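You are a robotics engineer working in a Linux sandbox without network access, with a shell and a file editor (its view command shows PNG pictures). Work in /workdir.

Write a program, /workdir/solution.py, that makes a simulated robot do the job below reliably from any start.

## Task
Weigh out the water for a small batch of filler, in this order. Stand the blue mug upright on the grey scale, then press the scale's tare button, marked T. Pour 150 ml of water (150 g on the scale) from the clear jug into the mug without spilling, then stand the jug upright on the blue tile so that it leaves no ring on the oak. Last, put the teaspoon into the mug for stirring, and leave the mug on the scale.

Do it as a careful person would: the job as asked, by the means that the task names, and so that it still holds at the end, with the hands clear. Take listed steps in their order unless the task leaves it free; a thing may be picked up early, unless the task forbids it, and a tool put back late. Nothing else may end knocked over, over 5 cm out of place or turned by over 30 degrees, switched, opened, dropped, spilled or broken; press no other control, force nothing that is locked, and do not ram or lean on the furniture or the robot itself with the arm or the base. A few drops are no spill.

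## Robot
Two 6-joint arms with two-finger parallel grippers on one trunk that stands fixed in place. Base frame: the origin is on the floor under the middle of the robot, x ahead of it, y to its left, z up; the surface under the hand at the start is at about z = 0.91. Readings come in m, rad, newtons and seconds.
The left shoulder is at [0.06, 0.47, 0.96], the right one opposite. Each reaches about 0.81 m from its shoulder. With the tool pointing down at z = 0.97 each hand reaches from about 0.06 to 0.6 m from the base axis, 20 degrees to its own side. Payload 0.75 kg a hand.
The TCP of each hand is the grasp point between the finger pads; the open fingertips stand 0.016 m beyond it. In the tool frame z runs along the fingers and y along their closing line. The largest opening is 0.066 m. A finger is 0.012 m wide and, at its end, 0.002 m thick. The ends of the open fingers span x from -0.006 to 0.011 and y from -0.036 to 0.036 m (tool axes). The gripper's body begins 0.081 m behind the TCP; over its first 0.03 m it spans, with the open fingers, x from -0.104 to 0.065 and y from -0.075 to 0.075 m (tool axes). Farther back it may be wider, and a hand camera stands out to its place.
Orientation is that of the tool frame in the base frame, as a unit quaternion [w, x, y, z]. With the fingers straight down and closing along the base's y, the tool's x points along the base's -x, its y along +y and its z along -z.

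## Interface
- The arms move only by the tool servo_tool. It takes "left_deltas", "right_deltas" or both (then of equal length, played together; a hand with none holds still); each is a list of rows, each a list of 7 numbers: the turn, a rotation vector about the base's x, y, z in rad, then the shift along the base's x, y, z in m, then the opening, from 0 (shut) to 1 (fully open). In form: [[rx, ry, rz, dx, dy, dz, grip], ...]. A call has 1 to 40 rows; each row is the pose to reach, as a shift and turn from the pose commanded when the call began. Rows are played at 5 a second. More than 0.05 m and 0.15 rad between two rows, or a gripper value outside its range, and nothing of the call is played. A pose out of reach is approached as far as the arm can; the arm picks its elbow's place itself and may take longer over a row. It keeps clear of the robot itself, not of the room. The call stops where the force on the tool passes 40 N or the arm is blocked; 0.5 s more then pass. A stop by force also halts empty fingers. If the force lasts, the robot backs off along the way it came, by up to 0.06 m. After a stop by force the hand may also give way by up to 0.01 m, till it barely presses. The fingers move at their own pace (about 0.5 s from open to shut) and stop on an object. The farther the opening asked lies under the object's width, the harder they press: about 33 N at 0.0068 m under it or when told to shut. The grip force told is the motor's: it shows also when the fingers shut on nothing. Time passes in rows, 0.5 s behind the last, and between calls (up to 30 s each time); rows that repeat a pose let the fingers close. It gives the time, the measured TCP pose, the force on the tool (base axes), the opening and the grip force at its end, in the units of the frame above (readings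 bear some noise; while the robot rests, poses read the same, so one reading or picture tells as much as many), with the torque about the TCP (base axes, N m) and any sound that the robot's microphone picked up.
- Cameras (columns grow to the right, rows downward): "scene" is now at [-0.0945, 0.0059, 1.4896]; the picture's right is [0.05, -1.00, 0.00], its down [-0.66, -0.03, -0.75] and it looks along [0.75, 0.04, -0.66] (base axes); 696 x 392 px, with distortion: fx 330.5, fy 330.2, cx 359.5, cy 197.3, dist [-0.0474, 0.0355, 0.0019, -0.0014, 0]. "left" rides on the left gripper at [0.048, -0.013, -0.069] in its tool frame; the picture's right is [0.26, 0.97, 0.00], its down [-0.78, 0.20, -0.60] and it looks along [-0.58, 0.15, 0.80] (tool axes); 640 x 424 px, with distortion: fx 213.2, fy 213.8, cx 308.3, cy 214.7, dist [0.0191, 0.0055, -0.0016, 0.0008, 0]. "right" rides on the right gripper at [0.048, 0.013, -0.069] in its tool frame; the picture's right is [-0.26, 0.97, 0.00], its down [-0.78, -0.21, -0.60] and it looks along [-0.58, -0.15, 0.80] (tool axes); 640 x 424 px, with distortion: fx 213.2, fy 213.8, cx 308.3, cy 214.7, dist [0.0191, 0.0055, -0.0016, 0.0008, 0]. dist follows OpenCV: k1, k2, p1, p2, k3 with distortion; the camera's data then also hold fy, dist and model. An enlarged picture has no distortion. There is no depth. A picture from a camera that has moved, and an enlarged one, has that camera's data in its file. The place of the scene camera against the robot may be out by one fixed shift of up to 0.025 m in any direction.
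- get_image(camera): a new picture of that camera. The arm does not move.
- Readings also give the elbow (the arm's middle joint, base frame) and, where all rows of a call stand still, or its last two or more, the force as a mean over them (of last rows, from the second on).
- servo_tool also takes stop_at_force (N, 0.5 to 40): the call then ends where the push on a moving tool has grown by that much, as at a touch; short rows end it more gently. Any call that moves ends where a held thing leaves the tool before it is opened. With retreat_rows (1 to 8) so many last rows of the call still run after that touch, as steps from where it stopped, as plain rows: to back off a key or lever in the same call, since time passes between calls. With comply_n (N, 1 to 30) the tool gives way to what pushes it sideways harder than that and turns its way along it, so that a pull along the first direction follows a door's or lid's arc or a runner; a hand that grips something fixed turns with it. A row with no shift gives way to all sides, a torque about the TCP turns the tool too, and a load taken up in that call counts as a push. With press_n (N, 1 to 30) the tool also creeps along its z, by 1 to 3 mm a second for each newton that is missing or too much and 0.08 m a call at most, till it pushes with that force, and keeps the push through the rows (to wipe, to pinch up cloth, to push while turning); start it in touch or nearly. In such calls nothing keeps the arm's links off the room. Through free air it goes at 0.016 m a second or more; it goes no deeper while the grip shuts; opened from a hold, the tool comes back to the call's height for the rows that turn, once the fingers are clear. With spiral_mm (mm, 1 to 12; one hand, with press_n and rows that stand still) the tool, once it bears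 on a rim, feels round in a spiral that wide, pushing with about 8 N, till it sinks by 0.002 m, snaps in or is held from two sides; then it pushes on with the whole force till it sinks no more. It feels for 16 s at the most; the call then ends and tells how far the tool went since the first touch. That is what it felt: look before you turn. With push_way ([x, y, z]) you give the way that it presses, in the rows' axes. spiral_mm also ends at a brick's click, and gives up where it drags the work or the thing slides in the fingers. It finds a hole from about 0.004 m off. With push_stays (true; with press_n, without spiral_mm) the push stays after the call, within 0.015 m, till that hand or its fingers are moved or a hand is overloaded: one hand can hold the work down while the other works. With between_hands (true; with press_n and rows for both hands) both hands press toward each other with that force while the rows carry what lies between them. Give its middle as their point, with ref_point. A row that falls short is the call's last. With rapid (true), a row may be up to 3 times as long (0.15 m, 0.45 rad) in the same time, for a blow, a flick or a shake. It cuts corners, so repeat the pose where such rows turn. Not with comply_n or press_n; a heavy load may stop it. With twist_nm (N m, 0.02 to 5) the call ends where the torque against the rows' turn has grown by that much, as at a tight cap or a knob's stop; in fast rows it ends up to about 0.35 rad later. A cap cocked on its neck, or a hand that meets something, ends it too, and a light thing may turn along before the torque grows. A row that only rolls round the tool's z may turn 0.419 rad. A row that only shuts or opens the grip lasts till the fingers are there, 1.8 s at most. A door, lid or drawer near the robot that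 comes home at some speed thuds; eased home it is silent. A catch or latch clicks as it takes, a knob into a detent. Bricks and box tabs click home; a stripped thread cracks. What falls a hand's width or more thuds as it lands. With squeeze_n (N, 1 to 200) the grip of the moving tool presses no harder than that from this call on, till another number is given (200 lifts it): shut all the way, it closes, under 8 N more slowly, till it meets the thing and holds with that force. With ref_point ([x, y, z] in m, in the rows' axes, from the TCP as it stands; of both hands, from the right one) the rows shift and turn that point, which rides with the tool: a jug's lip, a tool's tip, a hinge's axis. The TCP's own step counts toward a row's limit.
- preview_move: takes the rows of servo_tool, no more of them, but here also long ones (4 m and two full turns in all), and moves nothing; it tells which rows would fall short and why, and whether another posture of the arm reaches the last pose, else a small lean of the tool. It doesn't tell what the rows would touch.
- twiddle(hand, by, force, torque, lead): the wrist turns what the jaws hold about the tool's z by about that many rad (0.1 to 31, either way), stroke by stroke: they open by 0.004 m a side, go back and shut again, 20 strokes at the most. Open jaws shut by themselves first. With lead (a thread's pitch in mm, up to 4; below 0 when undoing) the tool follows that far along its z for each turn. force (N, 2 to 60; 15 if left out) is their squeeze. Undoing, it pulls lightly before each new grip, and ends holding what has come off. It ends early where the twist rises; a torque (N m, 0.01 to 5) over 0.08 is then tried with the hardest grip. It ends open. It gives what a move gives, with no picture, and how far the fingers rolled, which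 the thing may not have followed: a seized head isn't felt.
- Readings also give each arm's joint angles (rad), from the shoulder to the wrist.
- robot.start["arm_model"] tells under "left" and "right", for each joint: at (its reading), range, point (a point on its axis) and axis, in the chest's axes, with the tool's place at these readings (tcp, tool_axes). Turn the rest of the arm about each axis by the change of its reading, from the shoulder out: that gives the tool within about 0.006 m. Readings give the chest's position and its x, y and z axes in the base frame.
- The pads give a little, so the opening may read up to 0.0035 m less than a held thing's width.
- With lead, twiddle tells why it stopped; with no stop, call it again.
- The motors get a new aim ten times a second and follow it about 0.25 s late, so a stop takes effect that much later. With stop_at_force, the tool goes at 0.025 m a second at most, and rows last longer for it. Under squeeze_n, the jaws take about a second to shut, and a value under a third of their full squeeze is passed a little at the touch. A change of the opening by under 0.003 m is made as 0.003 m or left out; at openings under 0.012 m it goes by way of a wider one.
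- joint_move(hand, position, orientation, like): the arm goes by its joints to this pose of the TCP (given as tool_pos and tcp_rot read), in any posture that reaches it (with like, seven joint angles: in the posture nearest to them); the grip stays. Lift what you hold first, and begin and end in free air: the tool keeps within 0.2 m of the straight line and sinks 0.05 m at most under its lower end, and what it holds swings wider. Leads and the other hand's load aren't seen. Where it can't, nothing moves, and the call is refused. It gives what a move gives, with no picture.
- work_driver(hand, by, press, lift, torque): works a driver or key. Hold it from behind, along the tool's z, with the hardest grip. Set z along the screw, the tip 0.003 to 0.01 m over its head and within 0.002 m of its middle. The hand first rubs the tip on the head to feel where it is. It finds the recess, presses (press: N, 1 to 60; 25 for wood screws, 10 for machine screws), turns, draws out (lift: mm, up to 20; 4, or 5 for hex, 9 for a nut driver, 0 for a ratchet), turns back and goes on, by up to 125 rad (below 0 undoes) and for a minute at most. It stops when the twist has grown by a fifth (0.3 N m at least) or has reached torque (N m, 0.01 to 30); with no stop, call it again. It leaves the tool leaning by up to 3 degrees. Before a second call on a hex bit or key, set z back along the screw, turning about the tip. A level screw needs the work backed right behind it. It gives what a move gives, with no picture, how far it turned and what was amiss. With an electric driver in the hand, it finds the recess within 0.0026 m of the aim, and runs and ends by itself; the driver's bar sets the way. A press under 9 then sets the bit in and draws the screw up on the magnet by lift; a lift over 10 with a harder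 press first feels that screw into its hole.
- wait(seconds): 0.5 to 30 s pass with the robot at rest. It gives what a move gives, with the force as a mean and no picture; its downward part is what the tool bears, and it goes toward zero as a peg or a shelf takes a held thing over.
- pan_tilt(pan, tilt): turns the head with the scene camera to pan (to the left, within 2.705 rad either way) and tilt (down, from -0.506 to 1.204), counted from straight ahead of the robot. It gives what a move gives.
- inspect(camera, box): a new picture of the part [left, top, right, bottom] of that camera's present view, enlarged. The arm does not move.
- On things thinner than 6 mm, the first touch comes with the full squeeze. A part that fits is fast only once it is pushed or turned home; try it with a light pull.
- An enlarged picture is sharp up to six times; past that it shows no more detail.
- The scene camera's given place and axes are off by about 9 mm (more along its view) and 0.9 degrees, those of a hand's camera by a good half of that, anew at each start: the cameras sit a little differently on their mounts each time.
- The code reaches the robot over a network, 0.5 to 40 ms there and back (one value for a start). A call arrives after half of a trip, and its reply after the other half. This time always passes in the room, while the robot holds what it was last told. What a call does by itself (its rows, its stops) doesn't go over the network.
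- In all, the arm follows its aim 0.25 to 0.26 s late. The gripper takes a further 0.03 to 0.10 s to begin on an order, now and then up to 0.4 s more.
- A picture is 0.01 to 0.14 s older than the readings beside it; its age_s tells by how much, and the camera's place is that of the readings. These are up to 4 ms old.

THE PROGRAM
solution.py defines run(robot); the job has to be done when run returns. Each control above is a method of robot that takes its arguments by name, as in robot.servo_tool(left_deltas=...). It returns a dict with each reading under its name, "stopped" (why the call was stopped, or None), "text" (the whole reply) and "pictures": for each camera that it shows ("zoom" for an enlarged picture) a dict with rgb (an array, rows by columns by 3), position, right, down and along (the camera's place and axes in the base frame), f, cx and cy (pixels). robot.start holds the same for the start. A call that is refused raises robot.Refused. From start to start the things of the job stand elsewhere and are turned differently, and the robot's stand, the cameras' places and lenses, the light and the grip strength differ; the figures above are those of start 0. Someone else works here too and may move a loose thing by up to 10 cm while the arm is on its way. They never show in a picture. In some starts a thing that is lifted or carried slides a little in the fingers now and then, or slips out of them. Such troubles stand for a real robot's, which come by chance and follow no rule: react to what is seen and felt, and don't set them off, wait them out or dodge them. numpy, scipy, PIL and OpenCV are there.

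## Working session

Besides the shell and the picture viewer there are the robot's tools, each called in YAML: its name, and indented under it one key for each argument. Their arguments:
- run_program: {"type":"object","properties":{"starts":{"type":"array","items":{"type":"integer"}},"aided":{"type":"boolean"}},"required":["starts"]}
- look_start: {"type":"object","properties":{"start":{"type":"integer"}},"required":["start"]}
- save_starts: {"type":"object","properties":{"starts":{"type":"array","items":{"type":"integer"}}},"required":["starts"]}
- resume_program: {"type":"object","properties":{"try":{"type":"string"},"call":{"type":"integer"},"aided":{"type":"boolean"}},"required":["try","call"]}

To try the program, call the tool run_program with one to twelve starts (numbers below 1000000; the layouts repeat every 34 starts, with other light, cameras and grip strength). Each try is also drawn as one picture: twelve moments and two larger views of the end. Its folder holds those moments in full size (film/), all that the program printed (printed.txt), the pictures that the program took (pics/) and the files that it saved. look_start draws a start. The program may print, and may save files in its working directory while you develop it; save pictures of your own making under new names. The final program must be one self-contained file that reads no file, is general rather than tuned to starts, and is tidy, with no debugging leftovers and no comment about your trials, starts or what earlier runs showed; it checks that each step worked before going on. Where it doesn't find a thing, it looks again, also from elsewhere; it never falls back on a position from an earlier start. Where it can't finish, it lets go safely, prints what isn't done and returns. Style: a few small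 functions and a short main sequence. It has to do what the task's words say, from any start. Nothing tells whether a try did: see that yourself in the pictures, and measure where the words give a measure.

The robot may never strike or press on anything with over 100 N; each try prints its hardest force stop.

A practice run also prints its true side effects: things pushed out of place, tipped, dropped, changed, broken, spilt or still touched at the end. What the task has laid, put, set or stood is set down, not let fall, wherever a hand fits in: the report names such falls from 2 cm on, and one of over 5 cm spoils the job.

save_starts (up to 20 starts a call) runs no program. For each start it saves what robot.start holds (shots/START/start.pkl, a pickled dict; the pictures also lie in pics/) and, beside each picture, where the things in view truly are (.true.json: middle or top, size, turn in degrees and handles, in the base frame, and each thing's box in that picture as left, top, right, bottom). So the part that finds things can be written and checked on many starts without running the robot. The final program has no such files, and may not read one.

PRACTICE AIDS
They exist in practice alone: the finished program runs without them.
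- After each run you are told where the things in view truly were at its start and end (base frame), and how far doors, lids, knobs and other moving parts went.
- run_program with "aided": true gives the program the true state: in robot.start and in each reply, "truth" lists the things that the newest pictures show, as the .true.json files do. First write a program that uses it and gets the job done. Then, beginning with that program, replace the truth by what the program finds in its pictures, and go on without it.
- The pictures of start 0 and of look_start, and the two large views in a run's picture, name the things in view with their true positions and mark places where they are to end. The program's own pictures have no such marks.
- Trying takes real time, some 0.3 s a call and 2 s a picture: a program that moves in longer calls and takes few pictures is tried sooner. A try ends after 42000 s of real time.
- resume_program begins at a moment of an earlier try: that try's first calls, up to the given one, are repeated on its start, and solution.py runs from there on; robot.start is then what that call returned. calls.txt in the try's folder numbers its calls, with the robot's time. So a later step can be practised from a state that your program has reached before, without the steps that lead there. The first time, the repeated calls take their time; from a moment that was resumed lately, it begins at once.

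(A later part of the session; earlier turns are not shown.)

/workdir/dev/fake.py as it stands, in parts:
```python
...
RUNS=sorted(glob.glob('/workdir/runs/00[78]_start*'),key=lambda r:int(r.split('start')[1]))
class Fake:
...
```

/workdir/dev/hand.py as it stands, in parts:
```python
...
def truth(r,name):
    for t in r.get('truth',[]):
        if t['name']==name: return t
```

View /workdir/dev/m1.png

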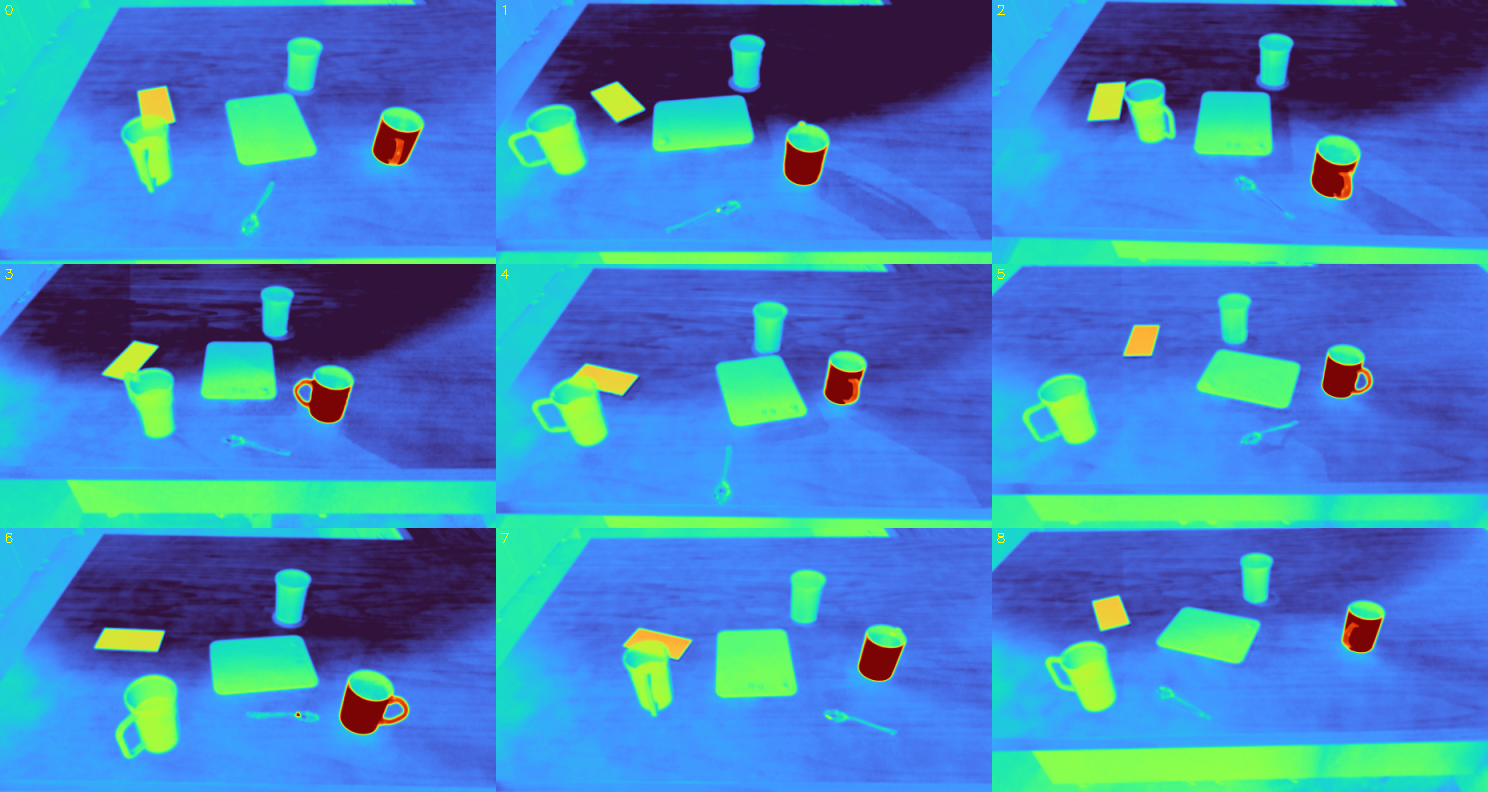

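```bash
cd /workdir; ls; ls runs; wc -l dev/*.py; cat dev/kin.py dev/vis.py
```

```text
dev
pics
runs
shots
solution.py
start0
002_start3
003_start3
004_start3
004_start7
005_start3
005_start7
006_start1
007_start0
007_start1
007_start10
007_start11
007_start2
007_start4
007_start5
007_start6
007_start8
007_start9
008_start12
008_start13
008_start14
008_start15
008_start16
008_start17
008_start18
008_start19
008_start37
008_start41
   24 dev/fake.py
   72 dev/hand.py
   68 dev/kin.py
   56 dev/models.py
   17 dev/montage.py
   19 dev/t1.py
   36 dev/t2.py
   21 dev/t3.py
   30 dev/t4.py
   20 dev/t5.py
   17 dev/t6.py
   44 dev/t7.py
   10 dev/t8.py
    9 dev/t9.py
   86 dev/vis.py
  529 total
import numpy as np
from scipy.spatial.transform import Rotation as Ro
UP=np.array([0,0,1.0])
SH={'left':np.array([0.06,0.47,0.96]),'right':np.array([0.06,-0.47,0.96])}
SG={'left':np.array([-1,1,1,-1,1,-1.]),'right':np.ones(6)}
L1,L2,L3,KINK=0.3058,0.300,0.1997,0.1961
LO=np.array([-3.054,-1.815,0.035,-3.054,-1.8326,-3.054]); HI=np.array([3.054,1.2217,3.1067,3.054,2.199,3.054])
def rz(a): c,s=np.cos(a),np.sin(a); return np.array([[c,-s,0],[s,c,0],[0,0,1.]])
def ry(a): c,s=np.cos(a),np.sin(a); return np.array([[c,0,s],[0,1,0],[-s,0,c]])
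def rx(a): c,s=np.cos(a),np.sin(a); return np.array([[1,0,0],[0,c,-s],[0,s,c]])
def rv(v): return Ro.from_rotvec(v).as_matrix()
def lg(R): return Ro.from_matrix(R).as_rotvec()
def T(R=np.eye(3),p=(0,0,0)):
    M=np.eye(4); M[:3,:3]=R; M[:3,3]=p; return M
def inv(M): return T(M[:3,:3].T,-M[:3,:3].T@M[:3,3])
def fk(side,q):
    A=rz(q[0]); e=SH[side]+L1*(A@ry(q[1]+KINK))[:,2]; B=A@ry(q[1]+q[2]); w=e+L2*B[:,2]
    R=B@rz(q[3])@ry(q[4])@rz(q[5]); return T(R,w+L3*R[:,2])
def ik(side,M,near=None):
    w=M[:3,3]-L3*M[:3,2]-SH[side]; d=np.linalg.norm(w)
    if d>L1+L2-0.001 or d<0.1: return None
    q1=np.arctan2(w[1],w[0]); el=np.arccos((d*d-L1*L1-L2*L2)/(2*L1*L2))
    a=np.arctan2(np.hypot(w[0],w[1]),w[2])-np.arctan2(L2*np.sin(el),L1+L2*np.cos(el))
    W=(rz(q1)@ry(a+el)).T@M[:3,:3]; out=[]
    for s in (1,-1):
        q=np.array([q1,a-KINK,el+KINK,np.arctan2(s*W[1,2],s*W[0,2]),s*np.arccos(np.clip(W[2,2],-1,1)),np.arctan2(s*W[2,1],-s*W[2,0])])
        if (q>LO+0.03).all() and (q<HI-0.03).all(): out.append(q)
    if not out: return None
    near=np.zeros(6) if near is None else near
    return min(out,key=lambda q:np.abs(q-near).sum())
def tool(p,az,pitch,roll=0):
    "z points along azimuth az, pitched down by pitch; roll 0 has the camera below"
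    return T(rz(az)@ry(np.pi/2+pitch)@rz(roll),p)
def pose(r,side):
    w,x,y,z=r[side+'_tcp_rot']; return T(Ro.from_quat([x,y,z,w]).as_matrix(),r[side+'_tool_pos'])
def joints(r,side): return np.delete(np.array(r[side+'_joint angles']),2)*SG[side]
def interp(A,B,t): return T(rv(t*lg(B[:3,:3]@A[:3,:3].T))@A[:3,:3],A[:3,3]+t*(B[:3,3]-A[:3,3]))
class Arm:
    def __init__(s,robot,side):
        s.robot,s.side=robot,side; s.r=robot.start; s.cmd=pose(s.r,side); s.grip=min(1,s.r[side+'_grip_width']/0.066)
    @property
    def q(s): return joints(s.r,s.side)
    @property
    def at(s): return pose(s.r,s.side)
    def play(s,poses,grip=None,**kw):
        if grip is not None: s.grip=grip
        for i in range(0,len(poses),40):
            part=poses[i:i+40]
            rows=[[*map(float,lg(P[:3,:3]@s.cmd[:3,:3].T)),*map(float,P[:3,3]-s.cmd[:3,3]),float(s.grip)] for P in part]
            s.r=s.robot.servo_tool(**{s.side+'_deltas':rows},**kw)
            s.cmd=part[-1]
            extra=[l for l in s.r['text'].split('\n') if ':' not in l or 'reach' in l or 'stop' in l or 'sound' in l]
            if extra or s.r['stopped']: print('  !!',s.r['stopped'],extra)
            if s.r['stopped']: s.cmd=s.at; break
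        return s.r
    def line(s,B,v=0.02,w=0.08,**kw):
        A=s.cmd; n=int(np.ceil(max(np.linalg.norm(B[:3,3]-A[:3,3])/v,np.linalg.norm(lg(B[:3,:3]@A[:3,:3].T))/w,1)))
        return s.play([interp(A,B,(k+1)/n) for k in range(n)],**kw)
    def goto(s,B,**kw):
        q0=ik(s.side,s.cmd,s.q); q0=s.q if q0 is None else q0; q1=ik(s.side,B,q0)
        if q1 is None: print('no ik'); return None
        n=int(np.ceil(max(np.abs(q1-q0).sum()/0.13,np.abs(q1-q0)[:3].sum()/0.055,1)))
        return s.play([fk(s.side,q0+(q1-q0)*(k+1)/n) for k in range(n)],**kw)
    def shift(s,d,**kw): return s.line(T(s.cmd[:3,:3],s.cmd[:3,3]+d),**kw)
    def setgrip(s,g,**kw): return s.play([s.cmd]*2,grip=g,**kw)
    def settle(s,B,n=2):
        for _ in range(n):
            E=B@inv(s.at); s.play([E@s.cmd]*2)
import numpy as np, cv2, json
from scipy import ndimage as ndi
from scipy.optimize import least_squares
from kin import *
def loadpic(path):
    d=json.load(open(path[:-4]+'.json')); d={k:(np.array(v) if isinstance(v,list) else v) for k,v in d.items()}
    d['rgb']=cv2.imread(path)[...,::-1].copy(); return d
class View:
    def __init__(s,pic):
        s.rgb=pic['rgb']; s.f=np.array([pic['f'],pic.get('fy',pic['f'])]); s.c=np.array([pic['cx'],pic['cy']])
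        s.dist=np.array(pic.get('dist',np.zeros(5)),float)
        R=np.c_[pic['right'],pic['down'],pic['along']]; s.M=T(Ro.from_matrix(R).as_matrix(),pic['position'])
        s.img=cv2.GaussianBlur(np.log(s.rgb.astype(np.float32)+8),(0,0),0.8)
    def proj(s,P,M=None):
        M=s.M if M is None else M
        c=(np.asarray(P)-M[:3,3])@M[:3,:3]; z=np.maximum(c[...,2],1e-3); x,y=c[...,0]/z,c[...,1]/z
        k1,k2,p1,p2,_=s.dist; r=np.minimum(x*x+y*y,6); k=1+k1*r+k2*r*r
        return np.stack([x*k+2*p1*x*y+p2*(r+2*x*x),y*k+p1*(r+2*y*y)+2*p2*x*y],-1)*s.f+s.c
    def ray(s,uv):
        K=np.array([[s.f[0],0,s.c[0]],[0,s.f[1],s.c[1]],[0,0,1]])
        n=cv2.undistortPoints(np.array(uv,float).reshape(-1,1,2),K,s.dist).reshape(-1,2)
        return np.c_[n,np.ones(len(n))]@s.M[:3,:3].T
    def onplane(s,uv,z):
        d=s.ray(uv); return s.M[:3,3]+d*((z-s.M[2,3])/d[:,2:3])
    def sample(s,uv,img=None):
        uv=np.asarray(uv,np.float32); return cv2.remap(s.img if img is None else img,uv[...,0],uv[...,1],cv2.INTER_LINEAR,borderMode=cv2.BORDER_REPLICATE)
def ap(M,P): return np.asarray(P)@M[:3,:3].T+M[:3,3]
def flat(x,y,yaw,z=0.91): return T(rz(yaw),[x,y,z])
def truepose(t):
    c=np.array(t['centre']); yaw=np.radians(t['yaw']); off={'mug':0.019,'gauging jug':0.023}.get(t['name'],0)
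    return flat(c[0]-off*np.cos(yaw),c[1]-off*np.sin(yaw),yaw,t['foot_top_z'][0])
def ring(r,z,n=48,a0=0,a1=2*np.pi,c=(0,0)):
    a=np.linspace(a0,a1,n); return np.c_[c[0]+r*np.cos(a),c[1]+r*np.sin(a),np.full(n,z)]
def seg(a,b,n): return np.linspace(a,b,n)
def rrect(w,h,r,z,c=(0,0),step=0.008):
    pts=[]
    for k,(sx,sy) in enumerate([(1,1),(-1,1),(-1,-1),(1,-1)]):
        pts.append(ring(r,z,4 if r else 1,k*np.pi/2,(k+1)*np.pi/2,(c[0]+sx*(w/2-r),c[1]+sy*(h/2-r))))
    P=np.vstack(pts+[pts[0][:1]]); out=[]
    for a,b in zip(P[:-1],P[1:]): out.append(np.linspace(a,b,max(1,int(round(np.linalg.norm(b-a)/step))),endpoint=False))
    return np.vstack(out+[P[:1]])
def draw(v,lines,im=None,col=(0,255,0),k=1):
    im=cv2.resize(v.rgb[...,::-1],None,fx=k,fy=k,interpolation=cv2.INTER_CUBIC) if im is None else im
    for L in lines:
        for u in v.proj(L):
            if np.abs(u).max()<5000: cv2.circle(im,tuple(np.round(((u+.5)*k-.5)*8).astype(int)),6,col,-1,cv2.LINE_AA,3)
    return im
def rectify(v,M,x0,x1,y0,y1,z,res):
    X,Y=np.meshgrid(np.arange(x0,x1,res),np.arange(y1,y0,-res))
    return v.sample(v.proj(ap(M,np.stack([X,Y,np.full_like(X,z)],-1))),v.rgb)
MIX=np.array([[0.33,0.34,0.33],[1.6,0,-1.6],[-1.2,2.4,-1.2]],np.float32).T
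def search(v,uv,nrm,reach,step=0.5):
    t=np.arange(-reach-1,reach+1.01,step); tang=nrm[:,::-1]*[1,-1]
    prof=sum(v.sample(uv[:,None]+t[None,:,None]*nrm[:,None]+k*tang[:,None]) for k in (-1.5,0,1.5))/3@MIX
    k=int(round(1/step)); g=np.linalg.norm(prof[:,2*k:]-prof[:,:-2*k],axis=2); t=t[k:-k]
    w=g*np.exp(-0.5*(t/(0.8*reach))**2); i=np.clip(w.argmax(1),1,len(t)-2); r=np.arange(len(i))
    a,b,c=g[r,i-1],g[r,i],g[r,i+1]
    return t[i]+step*np.clip(0.5*(c-a)/np.maximum(2*b-a-c,1e-6),-1,1),b
def edgefit(views,model,x0,sig,reaches,mask=None):
    "model(x,i)->(cam pose, polylines)"
    x=np.array(x0,float); x0=x.copy()
    for reach in reaches:
        obs=[]
        for i,v in enumerate(views):
            M,lines=model(x,i); us=[v.proj(L,M) for L in lines]
            uv=np.vstack(us); tg=np.vstack([np.gradient(u,axis=0) for u in us]); tg/=np.linalg.norm(tg,axis=1)[:,None]+1e-9
            nrm=tg[:,::-1]*[1,-1]; h,w=v.rgb.shape[:2]
            ok=(uv>3).all(1)&(uv<[w-4,h-4]).all(1)&((np.vstack(lines)-M[:3,3])@M[:3,2]>0.02)
            uv=np.clip(uv,-10,2000)
            if getattr(v,'mask',None) is not None: ok&=v.sample(uv[:,None],v.mask)[:,0]==0
            d,g=search(v,uv,nrm,reach); obs.append((uv+d[:,None]*nrm,nrm,ok*np.minimum(g/0.12,1)))
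        def res(x):
            out=[]
            for i,v in enumerate(views):
                M,lines=model(x,i); u,n,w=obs[i]; out.append(((v.proj(np.vstack(lines),M)-u)*n).sum(1)*w)
            return np.concatenate(out)
        sc=max(0.5,reach/5)
        for it in range(3):
            r=res(x); J=np.stack([(res(x+1e-3*sig*np.eye(len(x))[k])-r)/1e-3 for k in range(len(x))],1)
            w=1/(1+(r/sc)**2)/sc**2
            x=x+sig*np.linalg.solve(J.T@(w[:,None]*J)+np.eye(len(x)),-J.T@(w*r)-(x-x0)/sig)
    r=res(x); w=np.concatenate([o[2] for o in obs]); return x,((np.abs(r)<0.8)&(w>0.5)).sum(),(w>0).sum()
def nudge(M,x): return T(rv(x[3:6])@M[:3,:3],M[:3,3]+x[:3])
def sides(eye,r0,z0,r1,z1,n=14):
    a=np.arctan2(eye[1],eye[0]); h=np.arccos(min(1,(r0+(r1-r0)*(eye[2]-z0)/(z1-z0))/np.hypot(eye[0],eye[1])))
    return a,h,[seg([r0*np.cos(b),r0*np.sin(b),z0],[r1*np.cos(b),r1*np.sin(b),z1],n) for b in (a-h,a+h)]
```

```bash
cd /workdir; cat dev/models.py dev/hand.py dev/fake.py; cat solution.py
```

```text
from vis import *
def curve(P): P=np.asarray(P,float); return np.c_[P,np.gradient(P,axis=0)]
def plate(outline,eye,low):
    E=curve(outline)[:-1]; facing=(eye[0]-E[:,0])*E[:,4]-(eye[1]-E[:,1])*E[:,3]>0
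    E[facing,2]=low; return E
SC_OUT=rrect(0.17,0.22,0.02,0.0175,step=0.009)
SC_IN=np.vstack([curve(rrect(0.06,0.024,0,0.018,(0,-0.085),0.004))[:-1],curve(ring(0.009,0.0195,13,c=(0.055,-0.086)))[:-1]])
TI_OUT=rrect(0.15,0.075,0,0.008,step=0.008)
def scale_edges(eye): return np.vstack([plate(SC_OUT,eye,0.011),SC_IN])
def tile_edges(eye): return plate(TI_OUT,eye,0.005)
def mug_edges(eye):
    a,h,S=sides(eye,0.039,0.008,0.039,0.09,12)
    return np.vstack([curve(l) for l in S+[ring(0.0372,0.095,16,a-1.3,a+1.3),ring(0.038,0.0945,18,a+1.6,a+4.68),ring(0.038,0.002,14,a-h+.2,a+h-.2)]])
def jug_edges(eye):
    a,h,S=sides(eye,0.0335,0.006,0.0365,0.105,14)
    return np.vstack([curve(l) for l in S+[ring(0.0385,0.119,18,a+1.6,a+4.68),ring(0.033,0.001,14,a-h+.2,a+h-.2)]])
EDGES={'batch scale':scale_edges,'navy wall tile':tile_edges,'mug':mug_edges,'gauging jug':jug_edges}
def world(O,E): return np.c_[ap(O,E[:,:3]),E[:,3:6]@O[:3,:3].T]
def trace(v,E,M=None):
    M=v.M if M is None else M
    uv=v.proj(E[:,:3],M); tg=v.proj(E[:,:3]+0.01*E[:,3:],M)-uv; tg/=np.linalg.norm(tg,axis=1)[:,None]+1e-12
    h,w=v.rgb.shape[:2]; ok=(uv>3).all(1)&(uv<[w-4,h-4]).all(1)&((E[:,:3]-M[:3,3])@M[:3,2]>0.02)
    return np.clip(uv,-50,2000),tg[:,::-1]*[1,-1],ok
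def coarse(v,E,span=30,step=1.5,rolls=np.radians(np.arange(-6,7,2))):
    im=cv2.GaussianBlur(v.img,(0,0),1.0)@MIX; gx,gy=cv2.Sobel(im,-1,1,0)/8,cv2.Sobel(im,-1,0,1)/8
    if getattr(v,'mask',None) is not None: gx[v.mask>0]=0; gy[v.mask>0]=0
    a=np.arange(-span,span+.1,step)/v.f[0]; best=(-1,None)
    S=np.stack(np.meshgrid(a,a),-1).reshape(-1,2)
    Rs=Ro.from_rotvec(np.c_[S,np.zeros(len(S))]).as_matrix()
    for roll in rolls:
        M=v.M@T(rz(roll)); uv,n,ok=trace(v,E,M); C=ap(inv(M),E[ok,:3]); n=n[ok]
        U=v.proj(np.einsum('nj,sjk->snk',C,Rs),np.eye(4))
        g=np.linalg.norm(v.sample(U,gx)*n[:,:1]+v.sample(U,gy)*n[:,1:],axis=2)
        t=np.linalg.norm(v.sample(U,gx)*n[:,1:]-v.sample(U,gy)*n[:,:1],axis=2)
        sc=((g-t)/(g+t+0.05)).mean(1); k=sc.argmax()
        if sc[k]>best[0]: best=(sc[k],M@T(Rs[k]))
    return best
def efit(views,model,x0,sig,reaches,start=None):
    x0=np.array(x0,float); x=x0.copy() if start is None else np.array(start,float)
    for reach in reaches:
        obs=[]
        for i,v in enumerate(views):
            M,E=model(x,i); uv,nrm,ok=trace(v,E,M)
            if getattr(v,'mask',None) is not None: ok&=v.sample(uv[:,None],v.mask)[:,0]==0
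            d,g=search(v,uv,nrm,reach); obs.append((uv+d[:,None]*nrm,nrm,ok*np.minimum(g/0.12,1)))
        def res(x):
            out=[]
            for i,v in enumerate(views):
                M,E=model(x,i); u,n,w=obs[i]; out.append(((v.proj(E[:,:3],M)-u)*n).sum(1)*w)
            return np.concatenate(out)
        sc=max(0.4,reach/5)
        r=res(x); J=np.stack([(res(x+1e-4*sig*np.eye(len(x))[k])-r)/1e-4 for k in range(len(x))],1); J[np.abs(J).max(1)>3000]=0
        for it in range(4):
            r=res(x); w=1/(1+(r/sc)**2)/sc**2; H=J.T@(w[:,None]*J)+np.eye(len(x))
            x=x+sig*np.linalg.solve(H,-J.T@(w*r)-(x-x0)/sig)
    r=res(x); w=np.concatenate([o[2] for o in obs]); return x,((np.abs(r)<0.7)&(w>0.5)).sum(),(w>0).sum(),np.linalg.inv(H)*np.outer(sig,sig)
from models import *
np.set_printoptions(precision=1,suppress=True,linewidth=190)
def fingers(w=0.066):
    xc,zt,hw,s,t,za,s2,dy,sy=0.0025,0.016,0.005,0.24,0.292,0.02,0.257,0,0.041; out=[]
    for k in(-1,1):
        def P(x,d,o=0): return [xc+x,k*(w/2+dy+o+sy*d),zt-d]
        out+=[curve(seg(P(-hw-s*0.003,0.003),P(-hw-s*0.05,0.05),14)),curve(seg(P(-hw+0.002,0),P(hw-0.002,0),6)),
              curve(seg(P(hw+s*0.004,0.004,0.001+t*0.004),P(hw+s*0.04,0.04,0.001+t*0.04),12)),
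              curve(seg(P(-s2*0.004,za+0.004),P(-s2*0.028,za+0.028),7)),curve(seg(P(s2*0.004,za+0.004),P(s2*0.028,za+0.028),7))]
    return np.vstack(out)
def coarse_t(v,E):
    im=cv2.GaussianBlur(v.img,(0,0),1.0)@MIX; gx,gy=cv2.Sobel(im,-1,1,0)/8,cv2.Sobel(im,-1,0,1)/8
    a=np.arange(-0.009,0.0091,0.001); S=np.stack(np.meshgrid(a,a,a),-1).reshape(-1,3)
    uv,n,ok=trace(v,E); U=v.proj(E[None,:,:3]-S[:,None])
    g=np.linalg.norm(v.sample(U,gx)*n[:,:1]+v.sample(U,gy)*n[:,1:],axis=2); t=np.linalg.norm(v.sample(U,gx)*n[:,1:]-v.sample(U,gy)*n[:,:1],axis=2)
    return S[((g-t)/(g+t+0.05)).mean(1).argmax()]
def jac(side,q):
    M=fk(side,q); J=np.zeros((6,12))
    for k in range(6):
        N=fk(side,q+1e-4*np.eye(6)[k]); J[:,k]=np.r_[N[:3,3]-M[:3,3],lg(N[:3,:3]@M[:3,:3].T)]/1e-4
    J[:3,6:9]=np.eye(3); J[:3,9:]=M[:3,:3]
    return J*np.r_[0.015,0.025,0.025,0.035,0.035,0.045,0.008,0.008,0.008,0.002,0.002,0.002]
class Hand(Arm):
    def __init__(s,robot,side):
        super().__init__(robot,side); s.obs=[]
        v=View(robot.start['pictures'][side]); v.M=inv(s.at)@v.M; E=fingers(s.r[side+'_grip_width'])
        x,n,m,C=efit([v],lambda x,_:(nudge(v.M,x),E),np.zeros(6),np.r_[[0.004]*3,[0.002]*3],[5,3,2,2],np.r_[coarse_t(v,E),0,0,0])
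        s.mount=nudge(v.M,x); print('mount',1000*x,n,m)
    def kern(s,a,b): return jac(s.side,a)@jac(s.side,b).T+np.diag([0.0025**2]*3+[0.005**2]*3)*np.exp(-0.5*((a-b)**2).sum()/0.7**2)
    def err(s,q):
        if not s.obs: return np.zeros(6)
        return np.hstack([s.kern(q,o[0]) for o in s.obs])@s.alpha
    def add(s,q,e,C):
        s.obs.append((q,e,C)); from scipy.linalg import block_diag
        K=np.block([[s.kern(a[0],b[0]) for b in s.obs] for a in s.obs])+block_diag(*[o[2] for o in s.obs])
        s.alpha=np.linalg.solve(K,np.concatenate([o[1] for o in s.obs]))
    @property
    def true(s): return nudge(s.at,s.err(s.q))
    def aim(s,P):
        q=ik(s.side,P,s.q); return nudge(P,-s.err(s.q if q is None else q))
    def view(s):
        r=s.robot.get_image(camera=s.side); v=View(r['pictures'][s.side]); v.M=s.mount
        m=np.zeros(v.rgb.shape[:2],np.uint8); w=s.r[s.side+'_grip_width']
        for k in(-1,1):
            P=[[0.0025+a*(0.006+0.25*d),k*(w/2+b*(0.003+0.33*d)),0.017-d] for a in(-1,1) for b in(0,1) for d in(0,0.03,0.075)]
            cv2.fillConvexPoly(m,cv2.convexHull(v.proj(P).astype(np.int32)),1)
        v.mask=cv2.dilate(m,np.ones((7,7),np.uint8)); v.M=s.true@s.mount; v.truth=r.get('truth'); return v
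    def look(s,P,name=None):
        v=s.view(); M0=s.true
        edges=lambda M:np.vstack([world(O,EDGES[k](ap(inv(O),M[:3,3]))) for k,O in P.items()])
        sc,M1=coarse(v,edges(v.M)); A=M1@inv(s.mount)
        def model(x,i): M=nudge(A,x)@s.mount; return M,edges(M)
        x,n,m,C=efit([v],model,np.zeros(6),np.r_[[0.015]*3,[0.06]*3],[7,7,5,5,4,3,2,2])
        A=nudge(A,x); e=np.r_[A[:3,3]-s.at[:3,3],lg(A[:3,:3]@s.at[:3,:3].T)]
        print('look',n,m,'e',1000*e,'innov',1000*(e-s.err(s.q)))
        s.add(s.q,e,9*C+np.diag([0.0005**2]*3+[0.002**2]*3)); v.M=A@s.mount
        if name: cv2.imwrite(name,draw(v,[edges(v.M)[:,:3]]))
        return v
    def reach(s,P,tol=0.0015,n=6,log=False,**kw):
        A=s.aim(P); s.line(nudge(A,s.bias) if hasattr(s,'bias') else A,**kw)
        for i in range(n):
            e=np.r_[A[:3,3]-s.at[:3,3],lg(A[:3,:3]@s.at[:3,:3].T)]
            if log: print('   settle',1000*e)
            if np.linalg.norm(e[:3])<tol and np.linalg.norm(e[3:])<0.02: break
            s.play([nudge(s.cmd,e)]*2)
        s.bias=np.r_[s.cmd[:3,3]-A[:3,3],lg(s.cmd[:3,:3]@A[:3,:3].T)]*0
def zoomat(robot,P,w=40,cam='scene',v=None):
    v=v or View(robot.start['pictures']['scene']); u,t=v.proj(P); H,W=v.rgb.shape[:2]
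    return robot.inspect(camera=cam,box=[max(0,int(u-w*1.77)),max(0,int(t-w)),min(W,int(u+w*1.77)),min(H,int(t+w))])
def truth(r,name):
    for t in r.get('truth',[]):
        if t['name']==name: return t
import numpy as np, cv2, pickle, glob
RUNS=sorted(glob.glob('/workdir/runs/00[78]_start*'),key=lambda r:int(r.split('start')[1]))
class Fake:
    Refused=RuntimeError
    def __init__(s,run):
        s.D=D=pickle.load(open(run+'/data.pkl','rb')); s.start=D['start']; s.name=run.split('start')[1]; p=s.p=D['scene']
        s.truth={t['name']:t for t in D['end']}
        s.k=4; s.F=p['f']*s.k; s.C=np.array([p['cx'],p['cy']])*s.k; W,H=696*s.k,392*s.k
        K=np.array([[p['f'],0,p['cx']],[0,p['fy'],p['cy']],[0,0,1]]); N=np.array([[s.F,0,s.C[0]],[0,s.F,s.C[1]],[0,0,1]])
        s.big=cv2.remap(p['rgb'],*cv2.initUndistortRectifyMap(K,p['dist'],None,N,(W,H),cv2.CV_32FC1),cv2.INTER_CUBIC)
        for z in D['tiles']:
            a=s.F/z['f']; A=np.array([[a,0,s.C[0]-a*z['cx']],[0,a,s.C[1]-a*z['cy']]])
            m=cv2.warpAffine(np.full(z['rgb'].shape[:2],255,np.uint8),A,(W,H))==255
            s.big[m]=cv2.warpAffine(z['rgb'],A,(W,H),flags=cv2.INTER_CUBIC,borderMode=cv2.BORDER_REPLICATE)[m]
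        s.count=0
    def pan_tilt(s,**k): return s.start
    def get_image(s,camera): return dict(pictures={'scene':s.p})
    def inspect(s,camera,box):
        s.count+=1
        l,t,r,b=box; k=min(696/(r-l),390/(b-t)); f=s.p['f']*k; c=np.array([347.5,194.5])-(np.array([l+r,t+b])/2-[s.p['cx'],s.p['cy']])*k
        a=f/s.F; src=s.big if a>0.7 else cv2.GaussianBlur(s.big,(0,0),0.4/a)
        im=cv2.warpAffine(src,np.array([[a,0,c[0]-a*s.C[0]],[0,a,c[1]-a*s.C[1]]]),(696,390),flags=cv2.INTER_CUBIC)
        z={q:s.p[q] for q in('position','right','down','along')}; z.update(f=f,cx=c[0],cy=c[1],rgb=im)
        return dict(pictures={'zoom':z})
import sys; sys.path.insert(0,'/workdir/dev')
from kin import *
import pickle
def run(robot):
    A={s:Arm(robot,s) for s in('left','right')}; D=dict(start=robot.start,looks=[],tiles=[])
    park={s:tool([0.30,0.52*k,1.19],0.15*k,1.25) for s,k in(('left',1),('right',-1))}
    for s in A: A[s].goto(park[s])
    robot.pan_tilt(pan=0,tilt=0.75)
    p=robot.get_image(camera='scene')['pictures']['scene']; D['scene']=p
    f=p['f']; x0,x1=p['cx']-0.88*f,p['cx']+0.88*f; y0,y1=p['cy']-0.37*f,p['cy']+0.33*f
    for i in range(3):
        for j in range(3):
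            w=(x1-x0)/3; h=(y1-y0)/3
            D['tiles'].append(robot.inspect(camera='scene',box=[max(0,int(x0+i*w-4)),int(y0+j*h-3),min(696,int(x0+i*w+w+4)),int(y0+j*h+h+3)])['pictures']['zoom'])
    sc=[t for t in robot.start['truth'] if t['name']=='batch scale'][0]['centre']
    for s,k in(('left',1),('right',-1)):
        a=A[s]; az=np.arctan2(sc[1]-SH[s][1],sc[0]-SH[s][0])
        for d,da,dz,pitch,roll in((0.30,0,1.19,1.2,0),(0.27,0.7*k,1.16,1.05,0.0),(0.25,-0.5*k,1.17,1.1,0.3*k)):
            b=az+da*0.7; a.goto(tool([SH[s][0]+0.44*np.cos(az-da*0.4),SH[s][1]+0.44*np.sin(az-da*0.4),dz-0.02],b,pitch,roll))
            D['looks'].append(dict(side=s,r=a.r,pic=robot.get_image(camera=s)['pictures'][s]))
        a.goto(park[s])
    D['end']=robot.get_image(camera='scene')['truth']
    pickle.dump(D,open('data.pkl','wb'))
```

View /workdir/start0/pics/000_scene.png

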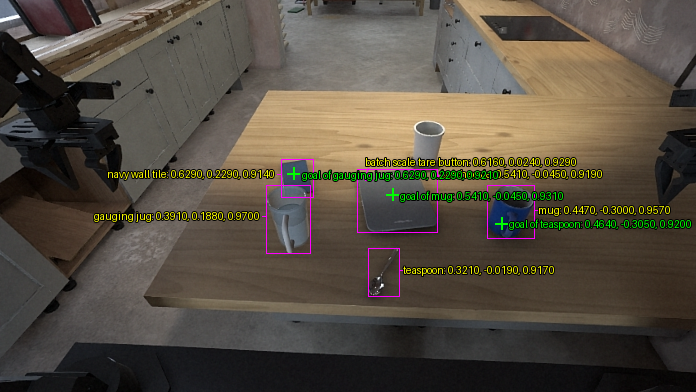

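```bash
cd /workdir; cat > dev/t10.py <<'E'
import sys; sys.path.insert(0,'/workdir/dev')
from fake import *
from vis import *
ims=[]
for run in RUNS[:12]:
    F=Fake(run); im=F.p['rgb'][...,::-1][60:330,60:640].copy(); cv2.putText(im,F.name,(5,20),0,0.7,(0,0,255),2); ims.append(im)
cv2.imwrite('/workdir/pics/m.png',np.vstack([np.hstack(ims[i:i+3]) for i in range(0,12,3)]))
print(list(F.truth.values()))
E
python3 dev/t10.py; cat runs/006_start1/printed.txt | head -60; ls runs/006_start1 runs/006_start1/*/ | head -60
```

```text
[{'name': 'mug', 'centre': [0.615, -0.343, 0.957], 'size': [0.116, 0.078, 0.095], 'yaw': 26.0, 'tilt': 0, 'foot_top_z': [0.91, 1.005], 'handles': [[0.663, -0.319, 0.965]]}, {'name': 'batch scale', 'centre': [0.544, -0.098, 0.919], 'size': [0.17, 0.22, 0.018], 'yaw': 6.0, 'tilt': 0, 'foot_top_z': [0.91, 0.928]}, {'name': 'batch scale tare button', 'centre': [0.607, -0.178, 0.929], 'handles': [[0.607, -0.178, 0.931]], 'moves': 'slides', 'axis': [0.0, 0.0, -1.0], 'now': -0.0, 'shut_open': [0.0, 0.002]}, {'name': 'gauging jug', 'centre': [0.513, 0.166, 0.97], 'size': [0.124, 0.078, 0.12], 'yaw': -31.0, 'tilt': 0, 'foot_top_z': [0.91, 1.03], 'handles': [[0.559, 0.138, 0.978]]}, {'name': 'navy wall tile', 'centre': [0.681, 0.158, 0.914], 'size': [0.15, 0.075, 0.008], 'yaw': -180.0, 'tilt': 0, 'foot_top_z': [0.91, 0.918]}, {'name': 'teaspoon', 'centre': [0.389, -0.174, 0.917], 'size': [0.14, 0.029, 0.014], 'yaw': 112.0, 'tilt': 0, 'foot_top_z': [0.91, 0.924], 'handles': [[0.396, -0.192, 0.917]]}]
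mount [ 0.7 -0.7 -0.1  5.7 -2.5  1.7] 89 92
look 135 264 e [ 4.6  3.9 -3.3 12.1  6.7  6.5] innov [ 4.6  3.9 -3.3 12.1  6.7  6.5]
   settle [ 0.9 -1.2 -2.6  0.6  3.2 -9.1]
   settle [ 1.1  1.5  0.7  4.2  6.8 10.1]
   settle [ 0.7 -0.5  2.  -1.   1.7  3.3]
   settle [  0.5  -1.1   3.4  -9.6 -10.1  -3.5]
   settle [-0.6 -0.3  0.9 -4.2 -6.7 -3.7]
look 117 236 e [ 2.7  4.6 -4.1 11.   0.  10. ] innov [-1.7  0.4 -0.9 -1.3 -5.6  3.3]
   settle [ 5.6 -2.2  2.8 -9.3 -4.2 -1.3]
   settle [-0.9  0.5  0.4 -0.2  0.1 -4.5]
look 75 221 e [ -1.1   3.1  -0.9 -10.5 -59.4   6.1] innov [ -4.3  -2.1   3.1 -21.5 -62.2  -2.2]
shut ([0.476, 0.125, 0.97], 155.0, 0) w 0.0049 33.6 F [-3.9, 4.4, 2.5] [0.12, 0.27, 0.14]
     expected [472.9 124.8 977.2] 154.4 2.2
   settle [  2.7   0.2  29.  -42.9 -34.2  -0.1]
   settle [-1.5 -1.3  2.  -1.5 -6.2 -3.2]
   settle [-1.1  0.6 -1.   3.1 -2.7 -1.7]
   settle [-1.8  0.6 -4.5  7.2 10.1  1. ]
   settle [-0.   1.4 -3.9  9.5  5.  -1.8]
   settle [ 1.2  0.1 -1.  -0.4  0.8  3.2]
lifted ([0.474, 0.128, 1.026], 154.0, 2) w 0.0049 32.5 F [6.5, -6.9, -2.7] [0.06, 0.14, 0.06]
     expected [ 472.9  127.8 1030.8] 153.6 0.1
roll 0.35 ([0.476, 0.132, 1.021], 154.0, 20) w 0.0049 32.6 F [14.7, -12.5, -1.1] [0.43, 0.46, -0.14]
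     expected [ 474.5  130.3 1026. ] 153.2 20.0
roll 0.7 ([0.479, 0.136, 1.028], 154.0, 40) w 0.0049 32.9 F [10.0, -7.8, -0.7] [0.22, -0.17, 0.31]
     expected [ 475.2  132.8 1035.6] 153.3 40.6
roll 0 ([0.472, 0.132, 1.037], 155.0, 1) w 0.0049 33.2 F [-9.4, 12.3, -9.0] [-0.27, 0.0, -0.18]
     expected [ 470.8  131.6 1040.8] 154.1 1.0
down ([0.476, 0.127, 0.97], 154.0, 0) w 0.0049 33.3 F [-10.8, 10.8, 9.9] [-0.38, 0.07, -0.22]
     expected [474.  127.1 975.1] 153.9 0.5
open ([0.477, 0.127, 0.97], 154.0, 0) w 0.066 0.0 F [10.9, -9.9, 1.8] [-0.36, -0.1, -0.19]
     expected [ 416.6  153.8 1020. ] 154.0 1.3
look 128 306 e [ 0.8  5.9 -4.9  4.1 -8.4 17.2] innov [-0.4 -1.1 -1.5  7.3 14.1 -1.5]
   settle [-0.2 -0.5 -2.7  8.7  4.4 -4.8]
   settle [ 0.3 -0.1 -0.3 -1.5  8.   5.2]
look 144 322 e [  5.8   2.2  -4.1  -0.4 -11.4  15.7] innov [ 3.5 -3.  -0.6 -1.3  2.8 -2.4]
   settle [ 3.1 -2.3  2.8 -7.4  0.5 -2.6]
   settle [-0.4  0.8 -0.1 -0.9  0.1  6.2]
look 126 300 e [ 4.2  0.8 -0.8  6.  -8.5 16.4] innov [-2.1 -0.4 -2.4  7.4  9.6  1.1]
shut ([0.477, 0.126, 0.97], 154.0, 0) w 0.0052 33.3 F [-10.0, 8.1, -0.3] [0.11, -0.23, 0.32]
     expected [476.  125.4 966.4] 153.7 0.8
   settle [  1.8   1.7  29.5 -38.4 -36.8   7.5]
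   settle [-2.3  0.9 -0.5  1.7  0.5 -0.1]
   settle [-2.2  0.1 -4.6  9.5  5.  -3.4]
   settle [-0.6 -0.3 -2.8  4.9  3.2 -8.3]
   settle [ 0.5 -1.7 -0.1 -5.5  4.  -2.8]
   settle [ 1.5 -1.3  0.4 -6.6 -0.3 -2.7]
lifted ([0.478, 0.126, 1.031], 154.0, 0) w 0.0052 33.2 F [-1.5, 0.5, -7.8] [0.36, 0.02, 0.38]
     expected [ 474.1  127.2 1029.8] 153.8 0.2
roll 0.35 ([0.485, 0.13, 1.033], 155.0, 20) w 0.0052 32.4 F [12.8, -13.0, -3.7] [0.16, 0.1, 0.41]
     expected [ 482.4  128.  1030.7] 154.4 20.5
  !! None ["left hand out of reach, approached as far as the arm can: row 2 (row 2: the arm can't take that pose from this posture; short by 0.003 m and 0.052 rad)"]
roll 0.7 ([0.485, 0.13, 1.033], 155.0, 23) w 0.0052 32.8 F [12.2, -12.6, -4.5] [0.13, 0.03, 0.42]
     expected [ 481.6  128.4 1029.5] 154.6 23.2
roll 0 ([0.473, 0.122, 1.052], 153.0, 16) w 0.0052 32.9 F [-7.5, 13.5, -4.7] [-0.2, 0.35, -0.35]
     expected [ 470.3  124.5 1049.3] 153.0 16.2
Traceback (most recent call last):
runs/006_start1:
a.png
b0.45.png
b0.75.png
c0.45.png
c0.75.png
calls.txt
film
film.png
pics
printed.txt
solution.py

runs/006_start1/film/:
00_0s.png
01_6s.png
02_12s.png
03_25s.png
04_33s.png
05_40s.png
06_42s.png
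07_47s.png
08_52s.png
09_63s.png
10_70s.png
11_70s.png

runs/006_start1/pics/:
000_left.json
000_left.png
000_right.json
000_right.png
000_scene.json
000_scene.png
003_left.json
003_left.png
010_left.json
010_left.png
015_left.json
015_left.png
018_zoom.json
018_zoom.png
027_zoom.json
027_zoom.png
028_left.json
028_left.png
030_zoom.json
030_zoom.png
032_zoom.json
032_zoom.png
035_zoom.json
035_zoom.png
039_zoom.json
039_zoom.png
043_zoom.json
043_zoom.png
044_scene.json
044_scene.png
046_left.json
046_left.png
```

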